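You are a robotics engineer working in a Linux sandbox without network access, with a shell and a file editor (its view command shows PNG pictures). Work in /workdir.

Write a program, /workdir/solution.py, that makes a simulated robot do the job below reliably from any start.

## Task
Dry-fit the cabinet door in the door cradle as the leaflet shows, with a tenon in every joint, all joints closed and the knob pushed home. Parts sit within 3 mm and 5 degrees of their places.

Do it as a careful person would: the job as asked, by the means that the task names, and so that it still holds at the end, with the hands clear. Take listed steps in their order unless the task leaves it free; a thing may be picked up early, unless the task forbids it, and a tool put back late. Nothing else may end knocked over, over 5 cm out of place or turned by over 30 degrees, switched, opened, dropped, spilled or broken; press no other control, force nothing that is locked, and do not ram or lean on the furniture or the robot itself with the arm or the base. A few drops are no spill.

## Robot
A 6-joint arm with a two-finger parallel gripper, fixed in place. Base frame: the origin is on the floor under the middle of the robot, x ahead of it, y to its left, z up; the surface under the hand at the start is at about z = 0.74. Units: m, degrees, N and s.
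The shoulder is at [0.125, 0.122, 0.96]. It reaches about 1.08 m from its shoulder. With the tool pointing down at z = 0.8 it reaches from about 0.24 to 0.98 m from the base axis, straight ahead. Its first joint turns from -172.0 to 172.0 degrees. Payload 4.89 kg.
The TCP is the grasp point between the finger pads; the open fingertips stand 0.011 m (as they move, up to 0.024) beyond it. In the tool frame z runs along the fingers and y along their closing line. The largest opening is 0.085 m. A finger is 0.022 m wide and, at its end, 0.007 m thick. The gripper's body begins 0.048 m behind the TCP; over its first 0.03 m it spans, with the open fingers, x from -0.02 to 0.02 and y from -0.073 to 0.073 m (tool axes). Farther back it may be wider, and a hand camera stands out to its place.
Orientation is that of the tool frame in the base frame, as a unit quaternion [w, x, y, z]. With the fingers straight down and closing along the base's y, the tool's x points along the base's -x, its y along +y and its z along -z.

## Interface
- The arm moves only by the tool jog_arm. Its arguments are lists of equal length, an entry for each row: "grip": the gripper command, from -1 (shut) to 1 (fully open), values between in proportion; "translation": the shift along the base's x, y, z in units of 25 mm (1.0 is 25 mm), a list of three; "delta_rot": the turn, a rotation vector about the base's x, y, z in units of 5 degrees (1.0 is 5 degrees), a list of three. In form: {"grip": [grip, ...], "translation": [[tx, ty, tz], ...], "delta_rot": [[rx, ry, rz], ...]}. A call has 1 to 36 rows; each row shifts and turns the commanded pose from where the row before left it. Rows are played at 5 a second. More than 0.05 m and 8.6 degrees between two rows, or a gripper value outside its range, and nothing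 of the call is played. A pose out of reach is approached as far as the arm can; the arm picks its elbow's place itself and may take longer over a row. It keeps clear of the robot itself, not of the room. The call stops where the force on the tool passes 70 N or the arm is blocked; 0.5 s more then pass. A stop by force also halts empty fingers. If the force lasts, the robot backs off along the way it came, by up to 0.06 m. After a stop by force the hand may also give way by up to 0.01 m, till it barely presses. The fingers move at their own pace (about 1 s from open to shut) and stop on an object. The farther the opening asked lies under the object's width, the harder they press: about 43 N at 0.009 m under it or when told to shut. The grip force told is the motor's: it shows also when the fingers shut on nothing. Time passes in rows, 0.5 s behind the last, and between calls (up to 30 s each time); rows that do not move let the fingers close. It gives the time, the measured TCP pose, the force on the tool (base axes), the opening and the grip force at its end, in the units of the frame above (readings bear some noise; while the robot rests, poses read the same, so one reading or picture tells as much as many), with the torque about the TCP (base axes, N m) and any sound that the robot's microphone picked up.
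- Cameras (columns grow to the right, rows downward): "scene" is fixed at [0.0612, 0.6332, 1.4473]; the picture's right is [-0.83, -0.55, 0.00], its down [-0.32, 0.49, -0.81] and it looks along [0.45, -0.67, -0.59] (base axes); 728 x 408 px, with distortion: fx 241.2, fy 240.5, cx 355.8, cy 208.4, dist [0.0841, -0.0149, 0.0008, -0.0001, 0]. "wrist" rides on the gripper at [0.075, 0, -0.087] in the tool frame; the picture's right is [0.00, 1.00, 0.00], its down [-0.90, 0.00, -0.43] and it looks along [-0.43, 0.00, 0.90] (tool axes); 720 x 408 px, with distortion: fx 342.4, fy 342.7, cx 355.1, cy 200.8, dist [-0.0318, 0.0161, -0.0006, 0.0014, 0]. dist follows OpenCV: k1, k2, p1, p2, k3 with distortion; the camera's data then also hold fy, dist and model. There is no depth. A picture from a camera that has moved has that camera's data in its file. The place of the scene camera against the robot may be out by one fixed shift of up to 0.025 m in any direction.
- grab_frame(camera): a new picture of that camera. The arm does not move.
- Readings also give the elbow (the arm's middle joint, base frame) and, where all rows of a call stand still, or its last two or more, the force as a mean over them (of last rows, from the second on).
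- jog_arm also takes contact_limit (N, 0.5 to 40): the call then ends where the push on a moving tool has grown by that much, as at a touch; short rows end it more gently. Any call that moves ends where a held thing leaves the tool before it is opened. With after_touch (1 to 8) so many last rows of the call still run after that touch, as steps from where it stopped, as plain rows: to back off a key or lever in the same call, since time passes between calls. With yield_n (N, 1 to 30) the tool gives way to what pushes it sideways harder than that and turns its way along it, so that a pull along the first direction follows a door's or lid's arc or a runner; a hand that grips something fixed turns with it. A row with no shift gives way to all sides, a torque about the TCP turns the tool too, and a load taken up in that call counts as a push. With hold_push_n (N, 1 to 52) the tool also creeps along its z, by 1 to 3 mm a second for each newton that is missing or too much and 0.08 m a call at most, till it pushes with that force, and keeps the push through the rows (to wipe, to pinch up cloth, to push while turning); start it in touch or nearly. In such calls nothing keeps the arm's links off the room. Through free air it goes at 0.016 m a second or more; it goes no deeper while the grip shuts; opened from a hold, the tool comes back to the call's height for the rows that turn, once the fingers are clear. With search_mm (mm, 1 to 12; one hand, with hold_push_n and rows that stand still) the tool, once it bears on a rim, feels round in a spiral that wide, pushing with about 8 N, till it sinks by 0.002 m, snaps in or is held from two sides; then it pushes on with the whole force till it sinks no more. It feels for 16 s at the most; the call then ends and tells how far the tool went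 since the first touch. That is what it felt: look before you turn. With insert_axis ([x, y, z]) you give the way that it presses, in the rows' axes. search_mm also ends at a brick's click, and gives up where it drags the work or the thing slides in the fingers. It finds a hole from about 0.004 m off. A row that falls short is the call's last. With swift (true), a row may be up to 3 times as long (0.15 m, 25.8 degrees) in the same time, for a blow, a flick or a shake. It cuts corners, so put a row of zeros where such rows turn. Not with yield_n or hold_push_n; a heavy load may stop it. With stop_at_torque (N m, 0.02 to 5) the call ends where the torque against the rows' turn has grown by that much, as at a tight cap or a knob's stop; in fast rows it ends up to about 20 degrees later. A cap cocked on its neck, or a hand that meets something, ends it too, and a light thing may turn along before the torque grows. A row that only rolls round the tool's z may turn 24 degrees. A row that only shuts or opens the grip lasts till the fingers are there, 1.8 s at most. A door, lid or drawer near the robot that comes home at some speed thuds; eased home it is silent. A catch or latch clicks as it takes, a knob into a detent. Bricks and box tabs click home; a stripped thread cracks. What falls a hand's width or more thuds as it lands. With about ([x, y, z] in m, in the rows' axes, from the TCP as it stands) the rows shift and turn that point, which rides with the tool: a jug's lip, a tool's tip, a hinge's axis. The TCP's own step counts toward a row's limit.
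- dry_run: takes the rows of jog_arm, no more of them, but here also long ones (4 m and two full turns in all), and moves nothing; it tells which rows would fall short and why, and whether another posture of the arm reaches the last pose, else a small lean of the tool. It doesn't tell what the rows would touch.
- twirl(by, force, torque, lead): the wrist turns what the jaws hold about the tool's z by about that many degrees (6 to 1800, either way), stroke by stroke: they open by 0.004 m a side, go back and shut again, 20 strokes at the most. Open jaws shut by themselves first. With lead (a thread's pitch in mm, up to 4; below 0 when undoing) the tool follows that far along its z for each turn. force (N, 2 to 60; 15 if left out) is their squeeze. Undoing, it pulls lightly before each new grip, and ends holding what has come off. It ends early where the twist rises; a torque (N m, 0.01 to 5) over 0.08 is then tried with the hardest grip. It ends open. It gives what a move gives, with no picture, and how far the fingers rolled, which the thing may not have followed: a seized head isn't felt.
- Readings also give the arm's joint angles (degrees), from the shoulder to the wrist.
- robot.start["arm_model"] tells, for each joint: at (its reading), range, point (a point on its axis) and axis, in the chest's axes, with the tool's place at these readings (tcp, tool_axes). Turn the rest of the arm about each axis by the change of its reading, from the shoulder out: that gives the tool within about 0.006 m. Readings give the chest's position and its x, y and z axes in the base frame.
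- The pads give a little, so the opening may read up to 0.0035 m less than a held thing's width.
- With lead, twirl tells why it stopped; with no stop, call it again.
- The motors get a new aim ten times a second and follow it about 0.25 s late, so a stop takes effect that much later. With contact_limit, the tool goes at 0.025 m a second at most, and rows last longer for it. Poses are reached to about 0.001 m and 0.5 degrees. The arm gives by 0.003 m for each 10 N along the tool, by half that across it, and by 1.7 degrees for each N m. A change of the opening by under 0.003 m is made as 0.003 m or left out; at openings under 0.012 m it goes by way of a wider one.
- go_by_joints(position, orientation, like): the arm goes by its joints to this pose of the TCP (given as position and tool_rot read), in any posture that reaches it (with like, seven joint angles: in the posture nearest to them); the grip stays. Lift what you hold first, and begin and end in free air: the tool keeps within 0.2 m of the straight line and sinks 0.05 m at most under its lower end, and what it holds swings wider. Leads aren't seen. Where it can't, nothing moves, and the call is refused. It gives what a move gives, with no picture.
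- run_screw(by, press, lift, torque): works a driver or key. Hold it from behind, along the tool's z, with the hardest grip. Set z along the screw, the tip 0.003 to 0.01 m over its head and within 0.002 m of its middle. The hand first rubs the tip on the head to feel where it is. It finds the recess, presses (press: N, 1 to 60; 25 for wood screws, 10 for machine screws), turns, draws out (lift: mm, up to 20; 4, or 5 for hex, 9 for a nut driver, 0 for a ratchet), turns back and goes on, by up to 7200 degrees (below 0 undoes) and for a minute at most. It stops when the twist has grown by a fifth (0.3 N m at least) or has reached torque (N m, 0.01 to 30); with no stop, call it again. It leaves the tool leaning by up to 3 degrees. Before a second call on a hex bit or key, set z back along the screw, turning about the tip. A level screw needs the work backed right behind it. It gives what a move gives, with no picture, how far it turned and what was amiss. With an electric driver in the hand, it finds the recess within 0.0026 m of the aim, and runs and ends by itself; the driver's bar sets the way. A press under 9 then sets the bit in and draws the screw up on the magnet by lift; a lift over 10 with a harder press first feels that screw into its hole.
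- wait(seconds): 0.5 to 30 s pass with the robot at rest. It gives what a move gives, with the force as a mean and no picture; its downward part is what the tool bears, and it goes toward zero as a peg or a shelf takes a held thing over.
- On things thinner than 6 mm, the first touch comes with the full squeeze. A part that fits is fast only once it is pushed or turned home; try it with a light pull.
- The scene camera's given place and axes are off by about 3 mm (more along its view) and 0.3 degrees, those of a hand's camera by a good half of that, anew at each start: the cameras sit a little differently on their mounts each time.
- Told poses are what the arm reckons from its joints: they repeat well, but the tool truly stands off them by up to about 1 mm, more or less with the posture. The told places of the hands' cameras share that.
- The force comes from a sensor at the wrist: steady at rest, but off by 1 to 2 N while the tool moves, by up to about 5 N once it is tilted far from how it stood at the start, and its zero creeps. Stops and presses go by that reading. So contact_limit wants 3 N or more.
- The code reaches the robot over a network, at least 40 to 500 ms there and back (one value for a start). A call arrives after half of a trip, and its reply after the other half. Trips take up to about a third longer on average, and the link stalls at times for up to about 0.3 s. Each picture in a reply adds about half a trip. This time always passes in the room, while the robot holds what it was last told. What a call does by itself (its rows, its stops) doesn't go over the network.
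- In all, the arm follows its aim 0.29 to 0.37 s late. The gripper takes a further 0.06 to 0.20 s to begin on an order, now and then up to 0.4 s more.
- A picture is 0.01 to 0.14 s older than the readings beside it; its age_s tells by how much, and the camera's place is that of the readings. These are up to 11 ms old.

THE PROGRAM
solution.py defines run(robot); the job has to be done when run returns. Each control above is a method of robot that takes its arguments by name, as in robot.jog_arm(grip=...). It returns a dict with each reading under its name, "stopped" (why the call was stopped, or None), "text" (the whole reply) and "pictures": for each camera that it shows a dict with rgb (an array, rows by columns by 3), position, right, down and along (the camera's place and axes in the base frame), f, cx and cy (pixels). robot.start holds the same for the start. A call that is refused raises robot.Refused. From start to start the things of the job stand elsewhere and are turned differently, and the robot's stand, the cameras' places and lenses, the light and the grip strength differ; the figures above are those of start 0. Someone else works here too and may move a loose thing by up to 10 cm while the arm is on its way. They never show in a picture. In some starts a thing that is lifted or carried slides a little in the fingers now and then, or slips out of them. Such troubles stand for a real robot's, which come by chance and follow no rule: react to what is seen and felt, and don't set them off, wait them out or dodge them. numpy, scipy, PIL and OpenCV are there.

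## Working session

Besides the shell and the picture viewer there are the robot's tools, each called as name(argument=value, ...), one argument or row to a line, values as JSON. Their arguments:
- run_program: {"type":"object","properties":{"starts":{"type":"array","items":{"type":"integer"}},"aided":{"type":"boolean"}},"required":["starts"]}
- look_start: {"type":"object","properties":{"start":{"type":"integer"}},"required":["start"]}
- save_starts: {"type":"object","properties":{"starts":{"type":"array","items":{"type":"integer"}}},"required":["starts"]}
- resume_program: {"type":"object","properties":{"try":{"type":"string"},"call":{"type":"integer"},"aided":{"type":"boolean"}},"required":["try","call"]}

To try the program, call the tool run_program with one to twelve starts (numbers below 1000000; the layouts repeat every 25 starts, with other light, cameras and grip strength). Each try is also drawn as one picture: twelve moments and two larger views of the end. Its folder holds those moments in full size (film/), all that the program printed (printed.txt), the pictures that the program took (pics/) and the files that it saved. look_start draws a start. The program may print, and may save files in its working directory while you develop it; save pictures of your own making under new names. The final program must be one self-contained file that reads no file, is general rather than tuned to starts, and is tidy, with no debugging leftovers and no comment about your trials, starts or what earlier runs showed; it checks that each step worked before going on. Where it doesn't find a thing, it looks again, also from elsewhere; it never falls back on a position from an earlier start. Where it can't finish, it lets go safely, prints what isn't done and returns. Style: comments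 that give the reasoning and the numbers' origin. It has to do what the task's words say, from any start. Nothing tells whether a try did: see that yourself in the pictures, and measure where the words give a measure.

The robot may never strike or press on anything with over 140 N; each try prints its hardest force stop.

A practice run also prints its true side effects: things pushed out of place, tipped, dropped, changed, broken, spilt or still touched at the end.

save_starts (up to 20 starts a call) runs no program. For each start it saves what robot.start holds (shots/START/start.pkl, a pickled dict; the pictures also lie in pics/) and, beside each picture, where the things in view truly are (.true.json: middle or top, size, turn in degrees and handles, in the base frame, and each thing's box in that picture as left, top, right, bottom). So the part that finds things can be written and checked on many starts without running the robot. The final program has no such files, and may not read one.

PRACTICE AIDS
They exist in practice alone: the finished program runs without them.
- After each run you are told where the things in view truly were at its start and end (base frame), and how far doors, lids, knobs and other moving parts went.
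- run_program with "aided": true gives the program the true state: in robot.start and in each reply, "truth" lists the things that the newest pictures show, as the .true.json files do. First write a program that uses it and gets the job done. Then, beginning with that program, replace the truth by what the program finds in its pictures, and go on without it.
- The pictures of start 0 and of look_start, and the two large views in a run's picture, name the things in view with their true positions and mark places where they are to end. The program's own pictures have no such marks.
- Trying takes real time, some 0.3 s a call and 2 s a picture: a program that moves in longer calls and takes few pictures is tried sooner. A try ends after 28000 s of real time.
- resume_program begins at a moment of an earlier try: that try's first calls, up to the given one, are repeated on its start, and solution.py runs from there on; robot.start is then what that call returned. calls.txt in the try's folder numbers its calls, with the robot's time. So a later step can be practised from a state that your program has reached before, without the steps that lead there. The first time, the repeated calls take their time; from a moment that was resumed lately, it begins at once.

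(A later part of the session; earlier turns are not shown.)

```bash
cd /workdir; cat src/f_hand.py
```

```text
# ---------------------------------------------------------------------------------------------
# Handling: getting about without touching, and taking, carrying and letting go of parts
# ---------------------------------------------------------------------------------------------

OVER_LOOSE_PARTS = TABLE + 155  # a panel in the stand, the tallest of them, ends 132 mm up
ROOMY = 25.0                    # the gap kept on the way, where there is that much room
SEEN = 0.42                     # a thing that is there agrees by 0.55 to 0.9, others by under 0.35


class Blocked(Failed):
    """The arm does not get to a pose."""


class Lost(Failed):
    """A part is not where it was last seen."""

    def __init__(self, part):
        super().__init__(f"the {part.shape.name} is not where it was seen")
        self.part = part


class Grasp:
    """A way to hold a part: the tool's pose in the part's frame, and the width between the pads."""

    def __init__(self, tool, width, pads, back, cost, for_fitting, play=10):
        self.tool, self.width, self.cost = tool, width, cost
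        self.pads = pads                # the middle of their hold, in the tool frame
        self.back = shift(z=-back)      # the step along its axis that takes the tool clear of the part
        self.for_fitting = for_fitting  # whether the part can go into the door held like this
        self.opening = min(WIDEST, width + 2 * play)  # with which the fingers come and go
        self.start = tool               # where the tool comes to the resting part ...
        self.raised = UPRIGHT           # ... and how it moves that part before the fingers shut

    def levering(self, top, sense):
        """This hold for a panel that lies flat, and so is wider than the fingers open: they come
        aslant over an edge that overhangs, and the lower one tips the panel up about its far edge."""
        tipped = turn(*sense * 38 * np.cross(top, Y))
        grasp = Grasp(self.tool, self.width, self.pads, 8 - self.back[2, 3], self.cost + 3, self.for_fitting, 16)
        grasp.start = about(apply(self.tool, self.pads), tipped) @ self.tool
        grasp.raised = about(-top * PANEL.half, tipped)
        return grasp

    def boxes(self):
        """The open hand, and the pads as they stand when shut, which is a little farther out."""
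        return np.concatenate([hand_boxes(self.opening), finger_boxes(self.width)[[0, 5]]])


def knob_grasps():
    """By the rim of its head, leaning to the camera's side so that the peg stays in view."""
    tip = fingertip(27.6)
    return [Grasp(turned @ shift(z=12.8) @ turn(y=-pitch) @ DOWN @ shift(z=past - tip), 27.6,
                  (tip - past) * Z, past + 18, (8 - past) / 3 + (pitch < 30), pitch < 75)
            for pitch in range(20, 181, 10) for past in (8, 5) for turned in KNOB.symmetries]


@functools.cache
def grasps(shape):
    """The ways to hold a part.  The pads lie flat on two faces and come over a third, the top;
    the tool may lean about their closing line.  `bite` is how far under the top they reach."""
    if shape is KNOB:
        return knob_grasps()
    options = []
    for closing, top in itertools.product((X, -X, Y, -Y, Z, -Z), repeat=2):
        frame = np.eye(4)
        frame[:3, :3] = np.c_[np.cross(closing, top), closing, top]
        length, width, height = 2 * abs(frame[:3, :3].T @ shape.half)
        if closing @ top or width > WIDEST - 12:
            continue
        # The whole pad is to bear where it can; a tenon stands out of its joint by only 19.5 mm.
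        full = min(height - 1, 17 if shape is TENON else 36 if height < 50 else 45)
        offsets = (35, 70) if length > 200 else (length / 2 - 12,) if length > 36 else ()
        cells = np.mgrid[-10.5:11, 0:1, -35.5:0].reshape(3, -1).T + fingertip(width) * Z
        for bite, pitch in itertools.product((full, 0.7 * full, 0.45 * full), np.arange(-52.5, 53, 7.5)):
            leaning = turn(y=pitch) @ DOWN
            pad = apply(leaning, cells)
            rise = height / 2 - bite + 0.5 - pad[:, 2].min()
            under = pad[:, 2] + rise < height / 2
            for offset in (0, *offsets, *np.negative(offsets)):
                aside = offset - pad[under, 0].mean()
                touching = under & (abs(pad[:, 0] + aside) < length / 2)
                if touching.sum() > 45:  # square mm
                    cost = abs(offset) / 25 + 300 / touching.sum() + 2 * (1 - bite / full) + 2 * (closing[1] == 0)
                    options += [Grasp(frame @ shift(aside, 0, rise) @ leaning, width, cells[touching].mean(0),
                                      bite / np.cos(np.radians(pitch)) + 6, cost + extra, closing[1] and top[2], play)
                                for play, extra in ((10, 0), (3.5, 4))]
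                    if shape is PANEL and bite < full:
                        options += [options[-2].levering(top, sense) for sense in (-1, 1)]
    return options


class Hand:
    """The arm among the things: it knows where they are and what it holds."""

    def __init__(self, robot):
        self.arm = Arm(robot)
        self.things = []
        self.room = np.array([TABLE_TOP])  # and the wall, once the cradle shows where that is
        self.held = None
        self.grasp = None
        self.in_tool = None  # the held part's pose in the tool frame
        self.source = None   # its pose where it was taken

    # ----- Getting about

    def obstacles(self, without=()):
        return np.concatenate([self.room, boxes_of(self.things, [self.held, *without])])

    def load(self):
        """The boxes that move with the tool."""
        boxes = hand_boxes(round(max(self.arm.opening, self.arm.asked)))
        return np.concatenate([boxes, self.in_tool @ self.held.shape.boxes]) if self.held else boxes

    @staticmethod
    def gap(tools, load, obstacles):
        """The least gap over these poses of the tool; -inf if the arm cannot take one of them."""
        postures = [Posture(tool) for tool in tools]
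        if not all(posture.possible for posture in postures):
            return -np.inf
        boxes = [tool @ load for tool in tools] + [posture.boxes() for posture in postures]
        return clearance(np.concatenate(boxes), obstacles)

    def routes(self, start, goal, load):
        """Lists of corners from start to goal, the lowest first.  Long ways lead over the height
        of all loose parts, since one of them may have been moved since it was seen."""
        if norm(goal[:2, 3] - start[:2, 3]) < 130 and norm(rotation_between(start, goal)) < 25:
            yield [goal]
        hang = max(end[2, 3] - corners(end @ load)[:, 2].min() for end in (start, goal))
        for height in OVER_LOOSE_PARTS + hang + np.arange(0, 240, 30):
            over = [within_reach(shift(z=max(0, height - end[2, 3])) @ end) for end in (start, goal)]
            yield [*over, goal]
            inner = [shift(*unit((SHOULDER - end[:3, 3]) * (1, 1, 0)) * 90) @ end for end in over]
            yield [over[0], *inner, over[1], goal]

    def travel(self, goal):
        """Go to a pose of the tool by the first route that is no tighter than its own two ends."""
        start, load, obstacles = self.arm.tool, self.load(), self.obstacles()
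        at_start, at_goal = (max(0, self.gap([end], load, obstacles)) for end in (start, goal))
        best, best_lack = None, np.inf
        for route in self.routes(start, goal, load):
            legs = [sweep(a, b) for a, b in zip([start, *route], route)
                    if norm(a[:3, 3] - b[:3, 3]) + norm(rotation_between(a, b)) > 0.01]
            path = [start, *itertools.chain(*legs)]
            path = [between(a, b, share) for a, b in zip(path, path[1:]) for share in (0.5, 1)]
            lack = 0
            for tool in path:
                # Away from either end the gap must open up.
                wanted = min(ROOMY, *(gap - 1 + norm(tool[:3, 3] - end[:3, 3]) / 8
                                      for gap, end in ((at_start, start), (at_goal, goal))))
                gap = self.gap([tool], load, obstacles)
                lack = max(lack, np.inf if gap < min(wanted, 3) else wanted - gap)
                if lack >= best_lack:
                    break
            if lack < best_lack:
                best, best_lack = legs, lack
            if best_lack == 0:
                break
        if best is None:
            raise Blocked("there is no clear way for the arm")
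        for leg in best:
            if not self.arm.follow(leg):
                raise Blocked(f"the arm was stopped on its way ({self.arm.reading['stopped']})")

    def settle(self, goal, points, tolerance):
        """Correct the tool till these points (tool frame) are where the goal pose has them.

        The arm lands some 0.4 mm off, differently for every aim; so it takes part of the error
        at a time, and stops at the first landing that is good enough.
        """
        self.arm.follow([goal])
        for attempt in range(7):
            errors = apply(goal, points) - apply(self.arm.tool, points)
            if norm(errors * (1, 1, 0.5), axis=1).max() < tolerance * (1 + attempt / 6):
                break
            twist = rotation_between(self.arm.tool, goal)
            twist *= 0.7 * (norm(twist) > 0.12)  # less than that is the reading's rounding
            lever = apply(self.arm.tool, points).mean(0) - self.arm.tool[:3, 3]
            self.arm.play([np.r_[0.7 * errors.mean(0) - np.cross(np.radians(twist), lever), twist]])

    # ----- Looking

    def look(self):
        view = self.arm.look()
        if self.held:
            self.held.pose = view.tool @ self.in_tool
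            view.held, view.held_boxes = self.held, grown(self.held.boxes, 1)
        return view

    @staticmethod
    def viewpoint(spot, attitude, height, aside, inset):
        """The tool, turned as `attitude`, with its camera `height` over a spot and as nearly above
        it as leaves the spot in the picture's upper half, `inset` degrees or more from the rim."""
        lean = np.degrees(np.arctan2(attitude[2, 0], -attitude[2, 2]))
        angle = np.radians(np.clip(lean + 4, inset - 5, 26))  # the rim is 5 degrees off the tool's axis
        ray = attitude[:3, :3] @ (-np.sin(angle), 0, np.cos(angle))
        tool = attitude.copy()
        tool[:3, 3] = spot + ray * height / ray[2] + attitude[:3, :3] @ (aside * Y - CAMERA[:3, 3])
        return within_reach(tool)

    def look_at(self, spots, attitude, height, asides=(-35, 35), inset=12):
        """Views of each spot from two sides, each from as low as leaves the hand in free air."""
        views = []
        for spot in spots:
            asides = asides[::-1]
            for aside in asides:
                tools = (self.viewpoint(spot, attitude, height + rise, aside, inset) for rise in range(0, 180, 20))
                tool = next((tool for tool in tools if self.gap([tool], self.load(), self.obstacles()) > 14), None)
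                if tool is not None:
                    with contextlib.suppress(Blocked):
                        self.travel(tool)
                        views.append(self.look())
        return views

    def look_at_part(self, part, attitude, height):
        """Views of a part's top; a stile tells where it is lengthwise only at its ends."""
        rise = min(corners(part.boxes)[:, 2].max() - part.place[2], 62)
        ends = (-135, 135) if part.shape.half[0] > 100 else (0,)
        views = self.look_at([apply(part.pose, x * X) + rise * Z for x in ends], attitude, height)
        return views or [self.look()]

    def is_gone(self, thing, views):
        """Whether these views should show a movable thing and do not."""
        others, trial = [t for t in self.things if t is not thing], Thing(thing.shape, thing.pose)
        return (not thing.fixed and len(support(trial, views, others)[0]) > 60
                and fit(trial, views, others, resting_spread(trial, 1.5)) < SEEN - 0.1)

    # ----- Taking and letting go

    def rate(self, grasp, tool, approach, obstacles):
        """The cost of a grasp with the tool at this pose, which the part comes to or leaves by `approach`."""
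        tools = [tool, tool @ grasp.back, shift(*approach) @ tool]
        gap = self.gap(tools, grasp.boxes, obstacles)
        if gap < 0.7:
            return np.inf
        return max(0, 12 - gap) / 2.5 + 4 * abs(tool[2, 1]) + max(Posture(tool).strain for tool in tools)

    def rate_taking(self, grasp, part, obstacles):
        start, raised = part.pose @ grasp.start, part.pose @ grasp.raised
        if clearance(grasp.start @ hand_boxes(grasp.opening), part.shape.boxes) < 2.5:
            return np.inf
        return self.rate(grasp, start, (raised @ grasp.tool - start)[:3, 3] + 20 * Z, obstacles)

    def plan(self, part, goals, approach, for_fitting):
        """The cheapest (cost, grasp, goal) to take a part and to bring it to one of the goal poses."""
        def leaning(tools, poses):
            leans = np.degrees(np.arccos(np.clip(-np.array(tools)[:, :3, 2] @ np.array(poses)[:, 2, :3].T, -1, 1)))
            return np.where(leans < 68, (leans / 35) ** 2, np.inf)

        obstacles = self.obstacles([part])
        lies_flat = abs(part.pose[2, 1]) > 0.85
        options = [grasp for grasp in grasps(part.shape)
                   if (grasp.for_fitting or not for_fitting) and (lies_flat or grasp.raised is UPRIGHT)]
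        least = (np.array([[grasp.cost] for grasp in options]) + leaning([grasp.start for grasp in options], [part.pose])
                 + leaning([grasp.tool for grasp in options], goals))
        best, taking = (np.inf, None, None), {}
        for i, j in zip(*np.unravel_index(least.argsort(axis=None), least.shape)):
            if least[i, j] >= best[0]:
                break
            grasp, tool = options[i], goals[j] @ options[i].tool
            if i not in taking:
                taking[i] = self.rate_taking(grasp, part, obstacles)
            if least[i, j] + taking[i] < best[0]:
                swing = abs(Posture(tool).roll - Posture(part.pose @ grasp.start).roll)
                cost = least[i, j] + taking[i] + self.rate(grasp, tool, approach, obstacles) + swing / 200
                if cost < best[0]:
                    best = cost, grasp, goals[j]
        return best

    def take(self, part, grasp):
        """Look at the part once more from close by, take it and lift it clear."""
        arm = self.arm
        arm.grip(grasp.opening)
        views = self.look_at_part(part, part.pose @ grasp.start, 150)
        fit(part, views, self.things, resting_spread(part, 2))
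        if weakest_agreement(part, views, self.things) < SEEN - 0.05:
            raise Lost(part)
        for neighbour in self.things:
            if self.is_gone(neighbour, views):
                raise Lost(neighbour)
        self.travel(within_reach(part.pose @ grasp.start @ grasp.back @ shift(z=-10)))
        views.append(self.look())
        fit(part, views, self.things, resting_spread(part, 0.4), search=False)
        if agreement(part, views[-1:], self.things) < SEEN - 0.1:
            raise Lost(part)

        tool = part.pose @ grasp.start
        self.settle(tool @ grasp.back, [grasp.pads], 0.6)
        hovering = arm.tool[:3, 3]
        reached = arm.move_by(tool[:3, 3] - hovering, pace=4, contact_limit=6)
        reached = reached or norm(arm.tool[:3, 3] - tool[:3, 3]) < 2
        if reached and grasp.raised is not UPRIGHT:
            part.pose = part.pose @ grasp.raised
            tool = part.pose @ grasp.tool
            reached = arm.move_by(tool[:3, 3] - arm.tool[:3, 3], pace=3, contact_limit=6)
            hovering = (tool @ grasp.back)[:3, 3]
        before = arm.tool
        if reached:
            arm.grip(0)
        note("grip", arm.opening, grasp.width, before[:3, 3] - tool[:3, 3])
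        if abs(arm.opening - grasp.width) > 2.5:
            arm.grip(grasp.opening)
            arm.move_by(hovering - arm.tool[:3, 3])
            raise Lost(part)
        arm.holding = arm.opening

        # The pads bring the part into their middle and square to them; they leave the rest as it was.
        error = inv(before) @ tool
        pitch = rotation_between(UPRIGHT, error)[1]
        self.in_tool = shift(error[0, 3], 0, error[2, 3]) @ turn(y=pitch) @ inv(grasp.tool)
        self.held, self.grasp, self.source = part, grasp, before @ self.in_tool
        others = self.obstacles()
        lift = next((z for z in range(22, 150, 10) if clearance(shift(z=z) @ part.boxes, others) > 1), 22)
        arm.move_by(lift * Z, pace=8)

    def check_hold(self):
        """Measure the part in the fingers, where it may have slid and turned; tell how far it slid."""
        part, view = self.held, self.look()
        expected, pads = part.pose, apply(view.tool, self.grasp.pads)
        # Held by its ridged narrow sides, a tenon can roll between the pads.
        roll = 8 if part.shape is TENON and self.grasp.width > 20 else 0.2

        def trial(drop, shifts, pitch):
            part.pose = shift(z=-drop) @ expected
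            spread = freedom(view.tool, shifts, (roll, pitch, roll), pads - part.place)
            return fit(part, [view], self.things, spread), part.pose

        score, pose = trial(0, (0.5, 0.4, 0.5), 0.3)
        slid = max((trial(drop, (1.5, 0.4, 2), 2.5) for drop in range(-4, 5 - int(self.grasp.back[2, 3]), 4)),
                   key=lambda result: result[0])
        part.pose = slid[1] if slid[0] > max(score + 0.08, SEEN) else pose
        note("hold", score, slid[0], (inv(view.tool) @ part.pose - self.in_tool)[:3, 3], rotation_between(self.in_tool, inv(view.tool) @ part.pose))
        self.in_tool = inv(view.tool) @ part.pose
        return norm(part.place - expected[:3, 3])

    def glide(self, tool):
        """Go gently to this pose of the tool; tell whether nothing was touched on the way."""
        start = self.arm.tool
        return self.arm.follow([between(start, tool, share) for share in np.linspace(0.1, 1, 10)], contact_limit=5)

    def lower(self, tool):
        """Bring the held part down to this pose of the tool, or back up if it touches on the way."""
        height = self.arm.tool[2, 3]
        if self.glide(tool):
            return True
        self.arm.move_by((height - self.arm.tool[2, 3]) * Z, pace=8)
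        return False

    def feel_down(self, steps, limit):
        """Go down step by step; tell whether the part came to bear with over `limit` N."""
        arm = self.arm
        arm.move_by(0 * Z, rest=5)
        free = arm.force
        for step in steps:
            arm.move_by(-step * Z, pace=2, rest=5)
            note("probe", arm.tool[:3, 3], arm.force - free)
            if (arm.force - free)[2] > limit:
                return True
        return False

    def put_down(self, pose):
        """Set the held part down at this pose, gently enough that it does not turn in the fingers."""
        self.travel(shift(z=40) @ pose @ inv(self.in_tool))
        self.check_hold()
        if (self.glide(shift(z=3) @ pose @ inv(self.in_tool))
                and not self.feel_down([1.5] + [0.8] * 20, 1.5 + 2 * (self.held.shape.half.max() > 100))):
            raise Failed(f"nothing was felt under the {self.held.shape.name}")
        self.let_go()

    def drag(self, tool, path):
        """Slide a lying part along level steps under the shut fingers, which start at `tool`.
        The pads grip wood (0.7) better than the bench does (0.5); 5 N make the part's weight count little."""
        arm = self.arm
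        arm.grip(0)
        self.travel(shift(z=25) @ tool)
        arm.move_by(-35 * Z, pace=2, contact_limit=3)
        arm.play([np.zeros(6)] * 8 + [np.r_[step / 4, 0, 0, 0] for step in path for _ in range(4)], hold_push_n=5)
        arm.move_by(40 * Z, pace=8)

    def shove(self, tool, offset):
        """Come down to this pose with shut fingers and push gently along a level line."""
        arm = self.arm
        arm.grip(0)
        self.travel(shift(z=60) @ tool)
        if arm.move_by(-60 * Z, pace=5, contact_limit=4):
            arm.move_by(offset, pace=5, contact_limit=8)
            arm.move_by(-10 * unit(offset))
        arm.move_by(60 * Z, pace=8)

    def drop_load(self):
        """Note that the part is out of the hand, at about the pose that it last had there."""
        part, self.held = self.held, None
        part.pose = self.arm.tool @ self.in_tool
        return part

    def let_go(self):
        part = self.drop_load()
        self.arm.grip(self.grasp.opening)
        self.arm.move_by(self.arm.tool[:3, :3] @ self.grasp.back[:3, 3], pace=8)
        return part
```

```bash
cd /workdir; cat src/a_geometry.py src/b_shapes.py
```

```text
"""Dry-fit the cabinet door in its cradle, in the order of the leaflet.

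The program keeps a model of every thing on the bench and fits the models' edges to the pictures
of the wrist camera.  Each part is looked at just before it is taken, again in the hand and again
where it was put.  Lengths are in mm and angles in degrees; a pose is a 4 x 4 matrix.
"""
import contextlib
import functools
import heapq
import itertools

import cv2
import numpy as np
from numpy.linalg import inv, norm
from scipy import fft
from scipy.spatial.transform import Rotation

TABLE = 740.0
X, Y, Z = np.eye(3)
UPRIGHT = np.eye(4)


class Failed(Exception):
    """A step did not work; the text tells what was seen or felt."""


# ---------------------------------------------------------------------------------------------
# Poses and boxes
# ---------------------------------------------------------------------------------------------

def shift(x=0.0, y=0.0, z=0.0):
    pose = np.eye(4)
    pose[:3, 3] = x, y, z
    return pose


def turn(x=0.0, y=0.0, z=0.0):
    """The pose that turns by this rotation vector."""
    pose = np.eye(4)
    pose[:3, :3] = cv2.Rodrigues(np.radians([x, y, z]))[0]
    return pose


def apply(pose, points):
    return np.asarray(points) @ pose[:3, :3].T + pose[:3, 3]


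def rotation_between(a, b):
    """The rotation vector, in base axes, that turns pose a into pose b."""
    return Rotation.from_matrix(b[:3, :3] @ a[:3, :3].T).as_rotvec(degrees=True)


def nudged(pose, step):
    """The pose after a shift (step[:3]) and a turn about its origin (step[3:]), in base axes."""
    result = turn(*step[3:]) @ pose
    result[:3, 3] = pose[:3, 3] + step[:3]
    return result


def about(point, turned):
    """The turn made about this point instead of the origin."""
    return shift(*point) @ turned @ shift(*np.negative(point))


def between(a, b, share):
    return nudged(a, share * np.r_[b[:3, 3] - a[:3, 3], rotation_between(a, b)])


def heading(pose):
    return np.degrees(np.arctan2(pose[1, 0], pose[0, 0]))


def unit(vectors):
    return vectors / np.maximum(norm(vectors, axis=-1, keepdims=True), 1e-9)


def box(x0, x1, y0, y1, z0, z1):
    """A box is the matrix that maps the cube from -1 to 1 onto it, so a pose can multiply it."""
    scale = np.diag([abs(x1 - x0) / 2, abs(y1 - y0) / 2, abs(z1 - z0) / 2, 1])
    return shift((x0 + x1) / 2, (y0 + y1) / 2, (z0 + z1) / 2) @ scale


def rod(a, b, across, half_width, half_depth, overhang=0.0):
    """The box along the line from a to b whose width lies in the direction `across`."""
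    along = unit(b - a)
    result = shift(*(a + b) / 2)
    result[:3, :3] = np.c_[along * (norm(b - a) / 2 + overhang), across * half_width,
                           np.cross(along, across) * half_depth]
    return result


def grown(boxes, margin):
    result = np.array(boxes)
    result[..., :3, :3] *= 1 + margin / norm(result[..., :3, :3], axis=-2, keepdims=True)
    return result


def corners(boxes):
    cube = np.array([(*signs, 1) for signs in itertools.product((-1, 1), repeat=3)])
    return (boxes @ cube.T)[..., :3, :].swapaxes(-1, -2).reshape(-1, 3)


def clearance(these, those, enough=40.0):
    """The least gap between two sets of boxes (below 0: overlap), by separating axes."""
    extent_a, extent_b = abs(these[:, :3, :3]).sum(2), abs(those[:, :3, :3]).sum(2)
    apart = abs(these[:, None, :3, 3] - those[:, :3, 3]) - extent_a[:, None] - extent_b
    i, j = np.nonzero(apart.max(2) < enough)
    if len(i) == 0:
        return enough
    a, b = these[i, :3, :3], those[j, :3, :3]
    edges_a, edges_b = unit(a.swapaxes(1, 2)), unit(b.swapaxes(1, 2))
    crossed = np.cross(edges_a[:, :, None], edges_b[:, None]).reshape(-1, 9, 3)
    # Parallel edges span no axis; the small term puts a harmless one in its place.
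    axes = unit(np.concatenate([edges_a, edges_b, crossed + 1e-6 * Z], axis=1))
    offset = (these[i, :3, 3] - those[j, :3, 3])[..., None]
    gaps = abs(axes @ offset)[..., 0] - abs(axes @ a).sum(2) - abs(axes @ b).sum(2)
    return min(enough, gaps.max(1).min())


def first_hit(eye, rays, boxes):
    """After how many of its lengths each ray from the eye meets a box; inf if it meets none."""
    into = inv(boxes)
    start = (into[:, :3, :3] @ eye + into[:, :3, 3])[:, None]
    rays = rays @ into[:, :3, :3].swapaxes(1, 2) + 1e-12
    near, far = (-1 - start) / rays, (1 - start) / rays
    enter, leave = np.minimum(near, far).max(2), np.maximum(near, far).min(2)
    return np.where((enter < leave) & (leave > 0), enter, np.inf).min(0)


# ---------------------------------------------------------------------------------------------
# The things' shapes, measured from close pictures.  A part's origin is its middle; as it stands
# in the door, its x runs along the door, its y through the door and its z up.
# ---------------------------------------------------------------------------------------------

MORTISES = (-127.0, 0.0, 127.0)  # along a stile
MORTISE_DEPTH = 20.5
GROOVE_DEPTH = 8.0
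BORE_HEIGHT = 8.5                # over the bored stile's middle, in its -y face
CRADLE_FLOOR = 12.0              # over the table
TABLE_TOP = box(300, 1400, -900, 900, TABLE - 40, TABLE)  # wherever the bench may be
FRONT, BACK, END = -270, 430, 600  # the bench's edges, from the cradle's middle
BENCH = box(-END, END, FRONT, BACK, -40, 0)
LETTERING = box(-41, 41, -45, -32, CRADLE_FLOOR, CRADLE_FLOOR + 1)  # KNOB SIDE, on the cradle
SHEET = turn(x=-27) @ shift(z=148.5) @ turn(x=90)  # the leaflet's face
NO_EDGES = np.empty((0, 12))


def line(a, b, faces, spacing):
    """Samples of a straight edge: point, direction and the normals of the faces that show it."""
    a, b = np.array(a, float), np.array(b, float)
    length = norm(b - a)
    count = max(2, round(length / spacing))
    margin = min(1.5, length / 4)  # the blur rounds the corners
    points = a + np.linspace(margin, length - margin, count)[:, None] * unit(b - a)
    return np.c_[points, np.tile(np.r_[unit(b - a), faces[0], faces[-1]], (count, 1))]


def box_edges(solid, spacing):
    edges = []
    for along, i, j in ((0, 1, 2), (1, 2, 0), (2, 0, 1)):
        for s, t in itertools.product((-1, 1), repeat=2):
            faces = s * np.eye(3)[i], t * np.eye(3)[j]
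            ends = [apply(solid, faces[0] + faces[1] + e * np.eye(3)[along]) for e in (-1, 1)]
            edges.append(line(*ends, faces, spacing))
    return np.vstack(edges)


def moved_edges(pose, edges):
    result = (edges.reshape(-1, 4, 3) @ pose[:3, :3].T).reshape(-1, 12)
    result[:, :3] += pose[:3, 3]
    return result


def ring_sides(ring):
    return zip(ring, np.roll(ring, -1, axis=0))


def rectangle(face, length, width, spacing):
    """The rim of a square-cornered hole round the origin of `face`, whose z is the normal."""
    ring = [(length * x / 2, width * y / 2, 0) for x, y in ((1, 1), (-1, 1), (-1, -1), (1, -1))]
    return moved_edges(face, np.vstack([line(a, b, [Z], spacing) for a, b in ring_sides(ring)]))


def oval(face, length, width):
    """The rim of a round-ended hole; a circle where length and width are the same."""
    radius, half = width / 2, (length - width) / 2
    edges = []
    for angle in np.radians(np.arange(11.25, 360, 22.5)):
        c, s = np.cos(angle), np.sin(angle)
        edges.append([np.r_[np.sign(c) * half + radius * c, radius * s, 0, -s, c, 0, Z, Z]])
    if half > 0:
        edges += [line((-half, y, 0), (half, y, 0), [Z], 3) for y in (-radius, radius)]
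    return moved_edges(face, np.vstack(edges))


def turned_solid(profile):
    """Surface points of a convex turned body, given as (radius, z)."""
    angles = np.radians(np.arange(0, 360, 7.5))
    return np.vstack([np.c_[r * np.cos(angles), r * np.sin(angles), z + 0 * angles] for r, z in profile])


class Shape:
    """Boxes (they hide things and are kept clear of), sharp edges and rounded convex bodies."""

    def __init__(self, name, boxes, edges, bodies=(), symmetries=()):
        self.name = name
        self.boxes = np.array(boxes)
        self.edges = np.vstack(edges)
        self.bodies = bodies
        self.symmetries = [np.eye(4), *symmetries]
        self.half = corners(self.boxes).max(0)


HALF_TURNS = [turn(z=180), turn(x=180), turn(y=180)]


def stile_shape(name, bored):
    solid = box(-150, 150, -10, 10, -22.5, 22.5)
    face = turn(x=180 * bored) @ shift(z=22.5)
    edges = [box_edges(solid, 5)]
    edges += [oval(face @ shift(x), 22.8, 8.8) for x in MORTISES]
    edges += [rectangle(face @ shift(x), 97, 7, 5) for x in (-63.5, 63.5)]
    if bored:
        edges.append(oval(shift(0, -10, BORE_HEIGHT) @ turn(x=90), 10, 10))
    return Shape(name, [solid], edges, symmetries=[] if bored else HALF_TURNS[:1])


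def rail_shape(name, grooves, symmetries):
    solid = box(-23, 23, -10, 10, -55, 55)
    edges = [box_edges(solid, 3.5)]
    for side in grooves:
        edges[0] = edges[0][(side * edges[0][:, 0] < 22.9) | (abs(edges[0][:, 1]) > 4.5)]
        rim, floor = side * 23, side * (23 - GROOVE_DEPTH)
        edges += [line((rim, y, -55), (rim, y, 55), [side * X], 6) for y in (-3.5, 3.5)]
        for end in (-1, 1):
            z = 55 * end
            edges += [line((rim, y, z), (floor, y, z), [end * Z], 2.5) for y in (-3.5, 3.5)]
            edges.append(line((floor, -3.5, z), (floor, 3.5, z), [end * Z], 2))
    edges += [oval(turn(x=flip) @ shift(z=55), 22.8, 8.8) for flip in (0, 180)]
    return Shape(name, [solid], edges, symmetries=symmetries)


def tenon_shape():
    """Its narrow sides are rounded in four facets; a chamfer, 1.25 mm by 1.8 mm, tapers each end."""
    angles = np.radians(np.linspace(-90, 90, 5))

    def ring(radius, z):
        half = np.c_[7 + radius * np.cos(angles), radius * np.sin(angles), z + 0 * angles]
        return np.vstack([half, half * (-1, -1, 1)])

    rim, top = ring(4, 18.2), ring(2.75, 20)
    edges = np.vstack([line(a, b, [unit(np.cross(b - a, Z))], 2) for a, b in ring_sides(rim)]
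                      + [line(a, b, [Z], 2.5) for a, b in ring_sides(top)])
    return Shape("tenon", [box(-11, 11, -4, 4, -20, 20)], [edges, moved_edges(turn(x=180), edges)],
                 [np.vstack([rim, top, -rim, -top])], HALF_TURNS)


def panel_shape():
    """Its two ends are chamfered like a tenon's."""
    end = rectangle(shift(z=62), 92.5, 3.5, 4)
    edges = [box_edges(box(-47.5, 47.5, -3, 3, -60.2, 60.2), 4), end, moved_edges(turn(x=180), end)]
    return Shape("panel", [box(-47.5, 47.5, -3, 3, -62, 62)], edges, symmetries=HALF_TURNS)


def knob_shape():
    """The knob stands on its peg: 14 mm of peg, then the collar, the neck and the head."""
    profiles = ([(3.9, -20), (4.55, -19.3), (4.55, -6)],
                [(8.7, -6.2), (8.7, -3.6), (6.4, -1)],
                [(6.4, -1), (6.4, 5)],
                [(6.4, 4), (11.4, 7.1), (13.8, 9.1), (13.8, 16.6), (7, 19.5), (0.1, 20)])
    boxes = [box(-5, 5, -5, 5, -20, -6), box(-9, 9, -9, 9, -6, 6), box(-14, 14, -14, 14, 6, 20)]
    return Shape("knob", boxes, [NO_EDGES], [turned_solid(p) for p in profiles],
                 [turn(z=angle) for angle in range(30, 360, 30)])


def cradle_shape():
    """The origin is on the table; the side marked KNOB SIDE is -y."""
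    plate, top = box(-180, 180, -55, 55, 0, CRADLE_FLOOR), 34
    boxes, edges = [plate], [box_edges(plate, 8)]
    outline = [(105, -34), (171.5, -34), (171.5, 34), (105, 34),
               (105, 11), (151, 11), (151, -11), (105, -11)]
    for end in (np.eye(4), turn(z=180)):
        boxes += [end @ box(*plan, CRADLE_FLOOR, top)
                  for plan in ((105, 171.5, -34, -11), (105, 171.5, 11, 34), (151, 171.5, -11, 11))]
        edges += [moved_edges(end, line((*a, top), (*b, top), [Z], 3.5)) for a, b in ring_sides(outline)]
    return Shape("cradle", boxes, edges)


def block_shape():
    solid = box(-60, 60, -110, 110, -12, 12)
    return Shape("tenon block", [solid], [box_edges(solid, 6), oval(shift(0, -80, 12), 11, 11)])


def stand_shape():
    solid = box(-60, 60, -145, 145, -12, 12)
    pockets = [rectangle(shift(0, y, 12), 48, 22, 6) for y in (0, -60, -120)]
    return Shape("stand", [solid], [box_edges(solid, 7), *pockets])


def leaflet_shape():
    """An A3 card that leans back on a prop; the origin is the middle of its front lower edge."""
    boxes = [SHEET @ box(-215, 215, -148.5, 153, -8, 2), box(-210, 210, 75, 195, 0, 135)]
    return Shape("leaflet", boxes, [NO_EDGES])


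PLAIN_STILE = stile_shape("plain stile", bored=False)
BORED_STILE = stile_shape("bored stile", bored=True)
END_RAIL = rail_shape("end rail", [1], [turn(x=180)])
TWIN_RAIL = rail_shape("twin-grooved rail", [-1, 1], HALF_TURNS)
TENON, PANEL, KNOB = tenon_shape(), panel_shape(), knob_shape()
CRADLE, BLOCK, STAND, LEAFLET = cradle_shape(), block_shape(), stand_shape(), leaflet_shape()
# Where tenons stand in the block's sockets, and panels in the stand's slots.
HOLDERS = {(TENON, BLOCK): [(x, y, 20) for y in (-25, 30, 85) for x in (-32, 32)],
           (PANEL, STAND): [(0, 60, 58), (0, 120, 58)]}


class Thing:
    def __init__(self, shape, pose):
        self.shape = shape
        self.pose = pose
        self.fixed = shape in (CRADLE, LEAFLET)  # and so is a part, once it is in the door
        self.strayed = False                     # whether it has ever fallen or been moved

    @property
    def place(self):
        return self.pose[:3, 3]

    @property
    def boxes(self):
        return self.pose @ self.shape.boxes


def boxes_of(things, without=()):
    return np.concatenate([np.empty((0, 4, 4))] + [t.boxes for t in things if t not in without])


def bench_frame(cradle):
    """The cradle is fixed square to the bench; this is its pose with y pointing to the wall."""
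    return cradle.pose @ turn(z=180 * (cradle.pose[0, 1] < 0))


# The wrist camera's nominal place in the tool frame, from the robot's description.
CAMERA = shift(75, 0, -87.2) @ turn(y=-25.5) @ turn(z=90)
DOWN = turn(y=180)  # the tool pointing down, its camera on the -x side


def fingertip(opening):
    """How far the fingertips stand beyond the TCP: they swing on links of 57 mm, 11 to 24 mm."""
    return np.sqrt(57.0 ** 2 - (opening / 2 - 6) ** 2) - 33


def finger_boxes(opening):
    """Both fingers in the tool frame: pad, its back, and the inner and outer links."""
    y, tip = opening / 2, fingertip(opening)
    finger = np.array([
        box(-11, 11, y, y + 7.5, tip - 38, tip),
        box(-8, 8, y + 7, y + 14, tip - 38, tip - 9),
        box(-14, 14, y + 2, y + 32, tip - 57, tip - 37),
        rod(np.array([0, y + 7.5, tip - 44]), np.array([0, 13, -77]), X, 20, 6, 6),
        rod(np.array([0, y + 25.5, tip - 51]), np.array([0, 55 + y / 6, -64 - y / 2]), X, 11, 7, 7)])
    return np.concatenate([finger, turn(z=180) @ finger])


@functools.cache
def hand_boxes(opening):
    """The fingers, the palm with its links, the gripper's base, the camera and its bracket."""
    body = [box(-20, 20, -62, 62, -95, -62), box(-40, 40, -42, 42, -190, -72),
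            CAMERA @ box(-24, 24, -24, 24, -30, 4), box(30, 85, -10, 10, -135, -100)]
    return np.concatenate([finger_boxes(opening), body])
```

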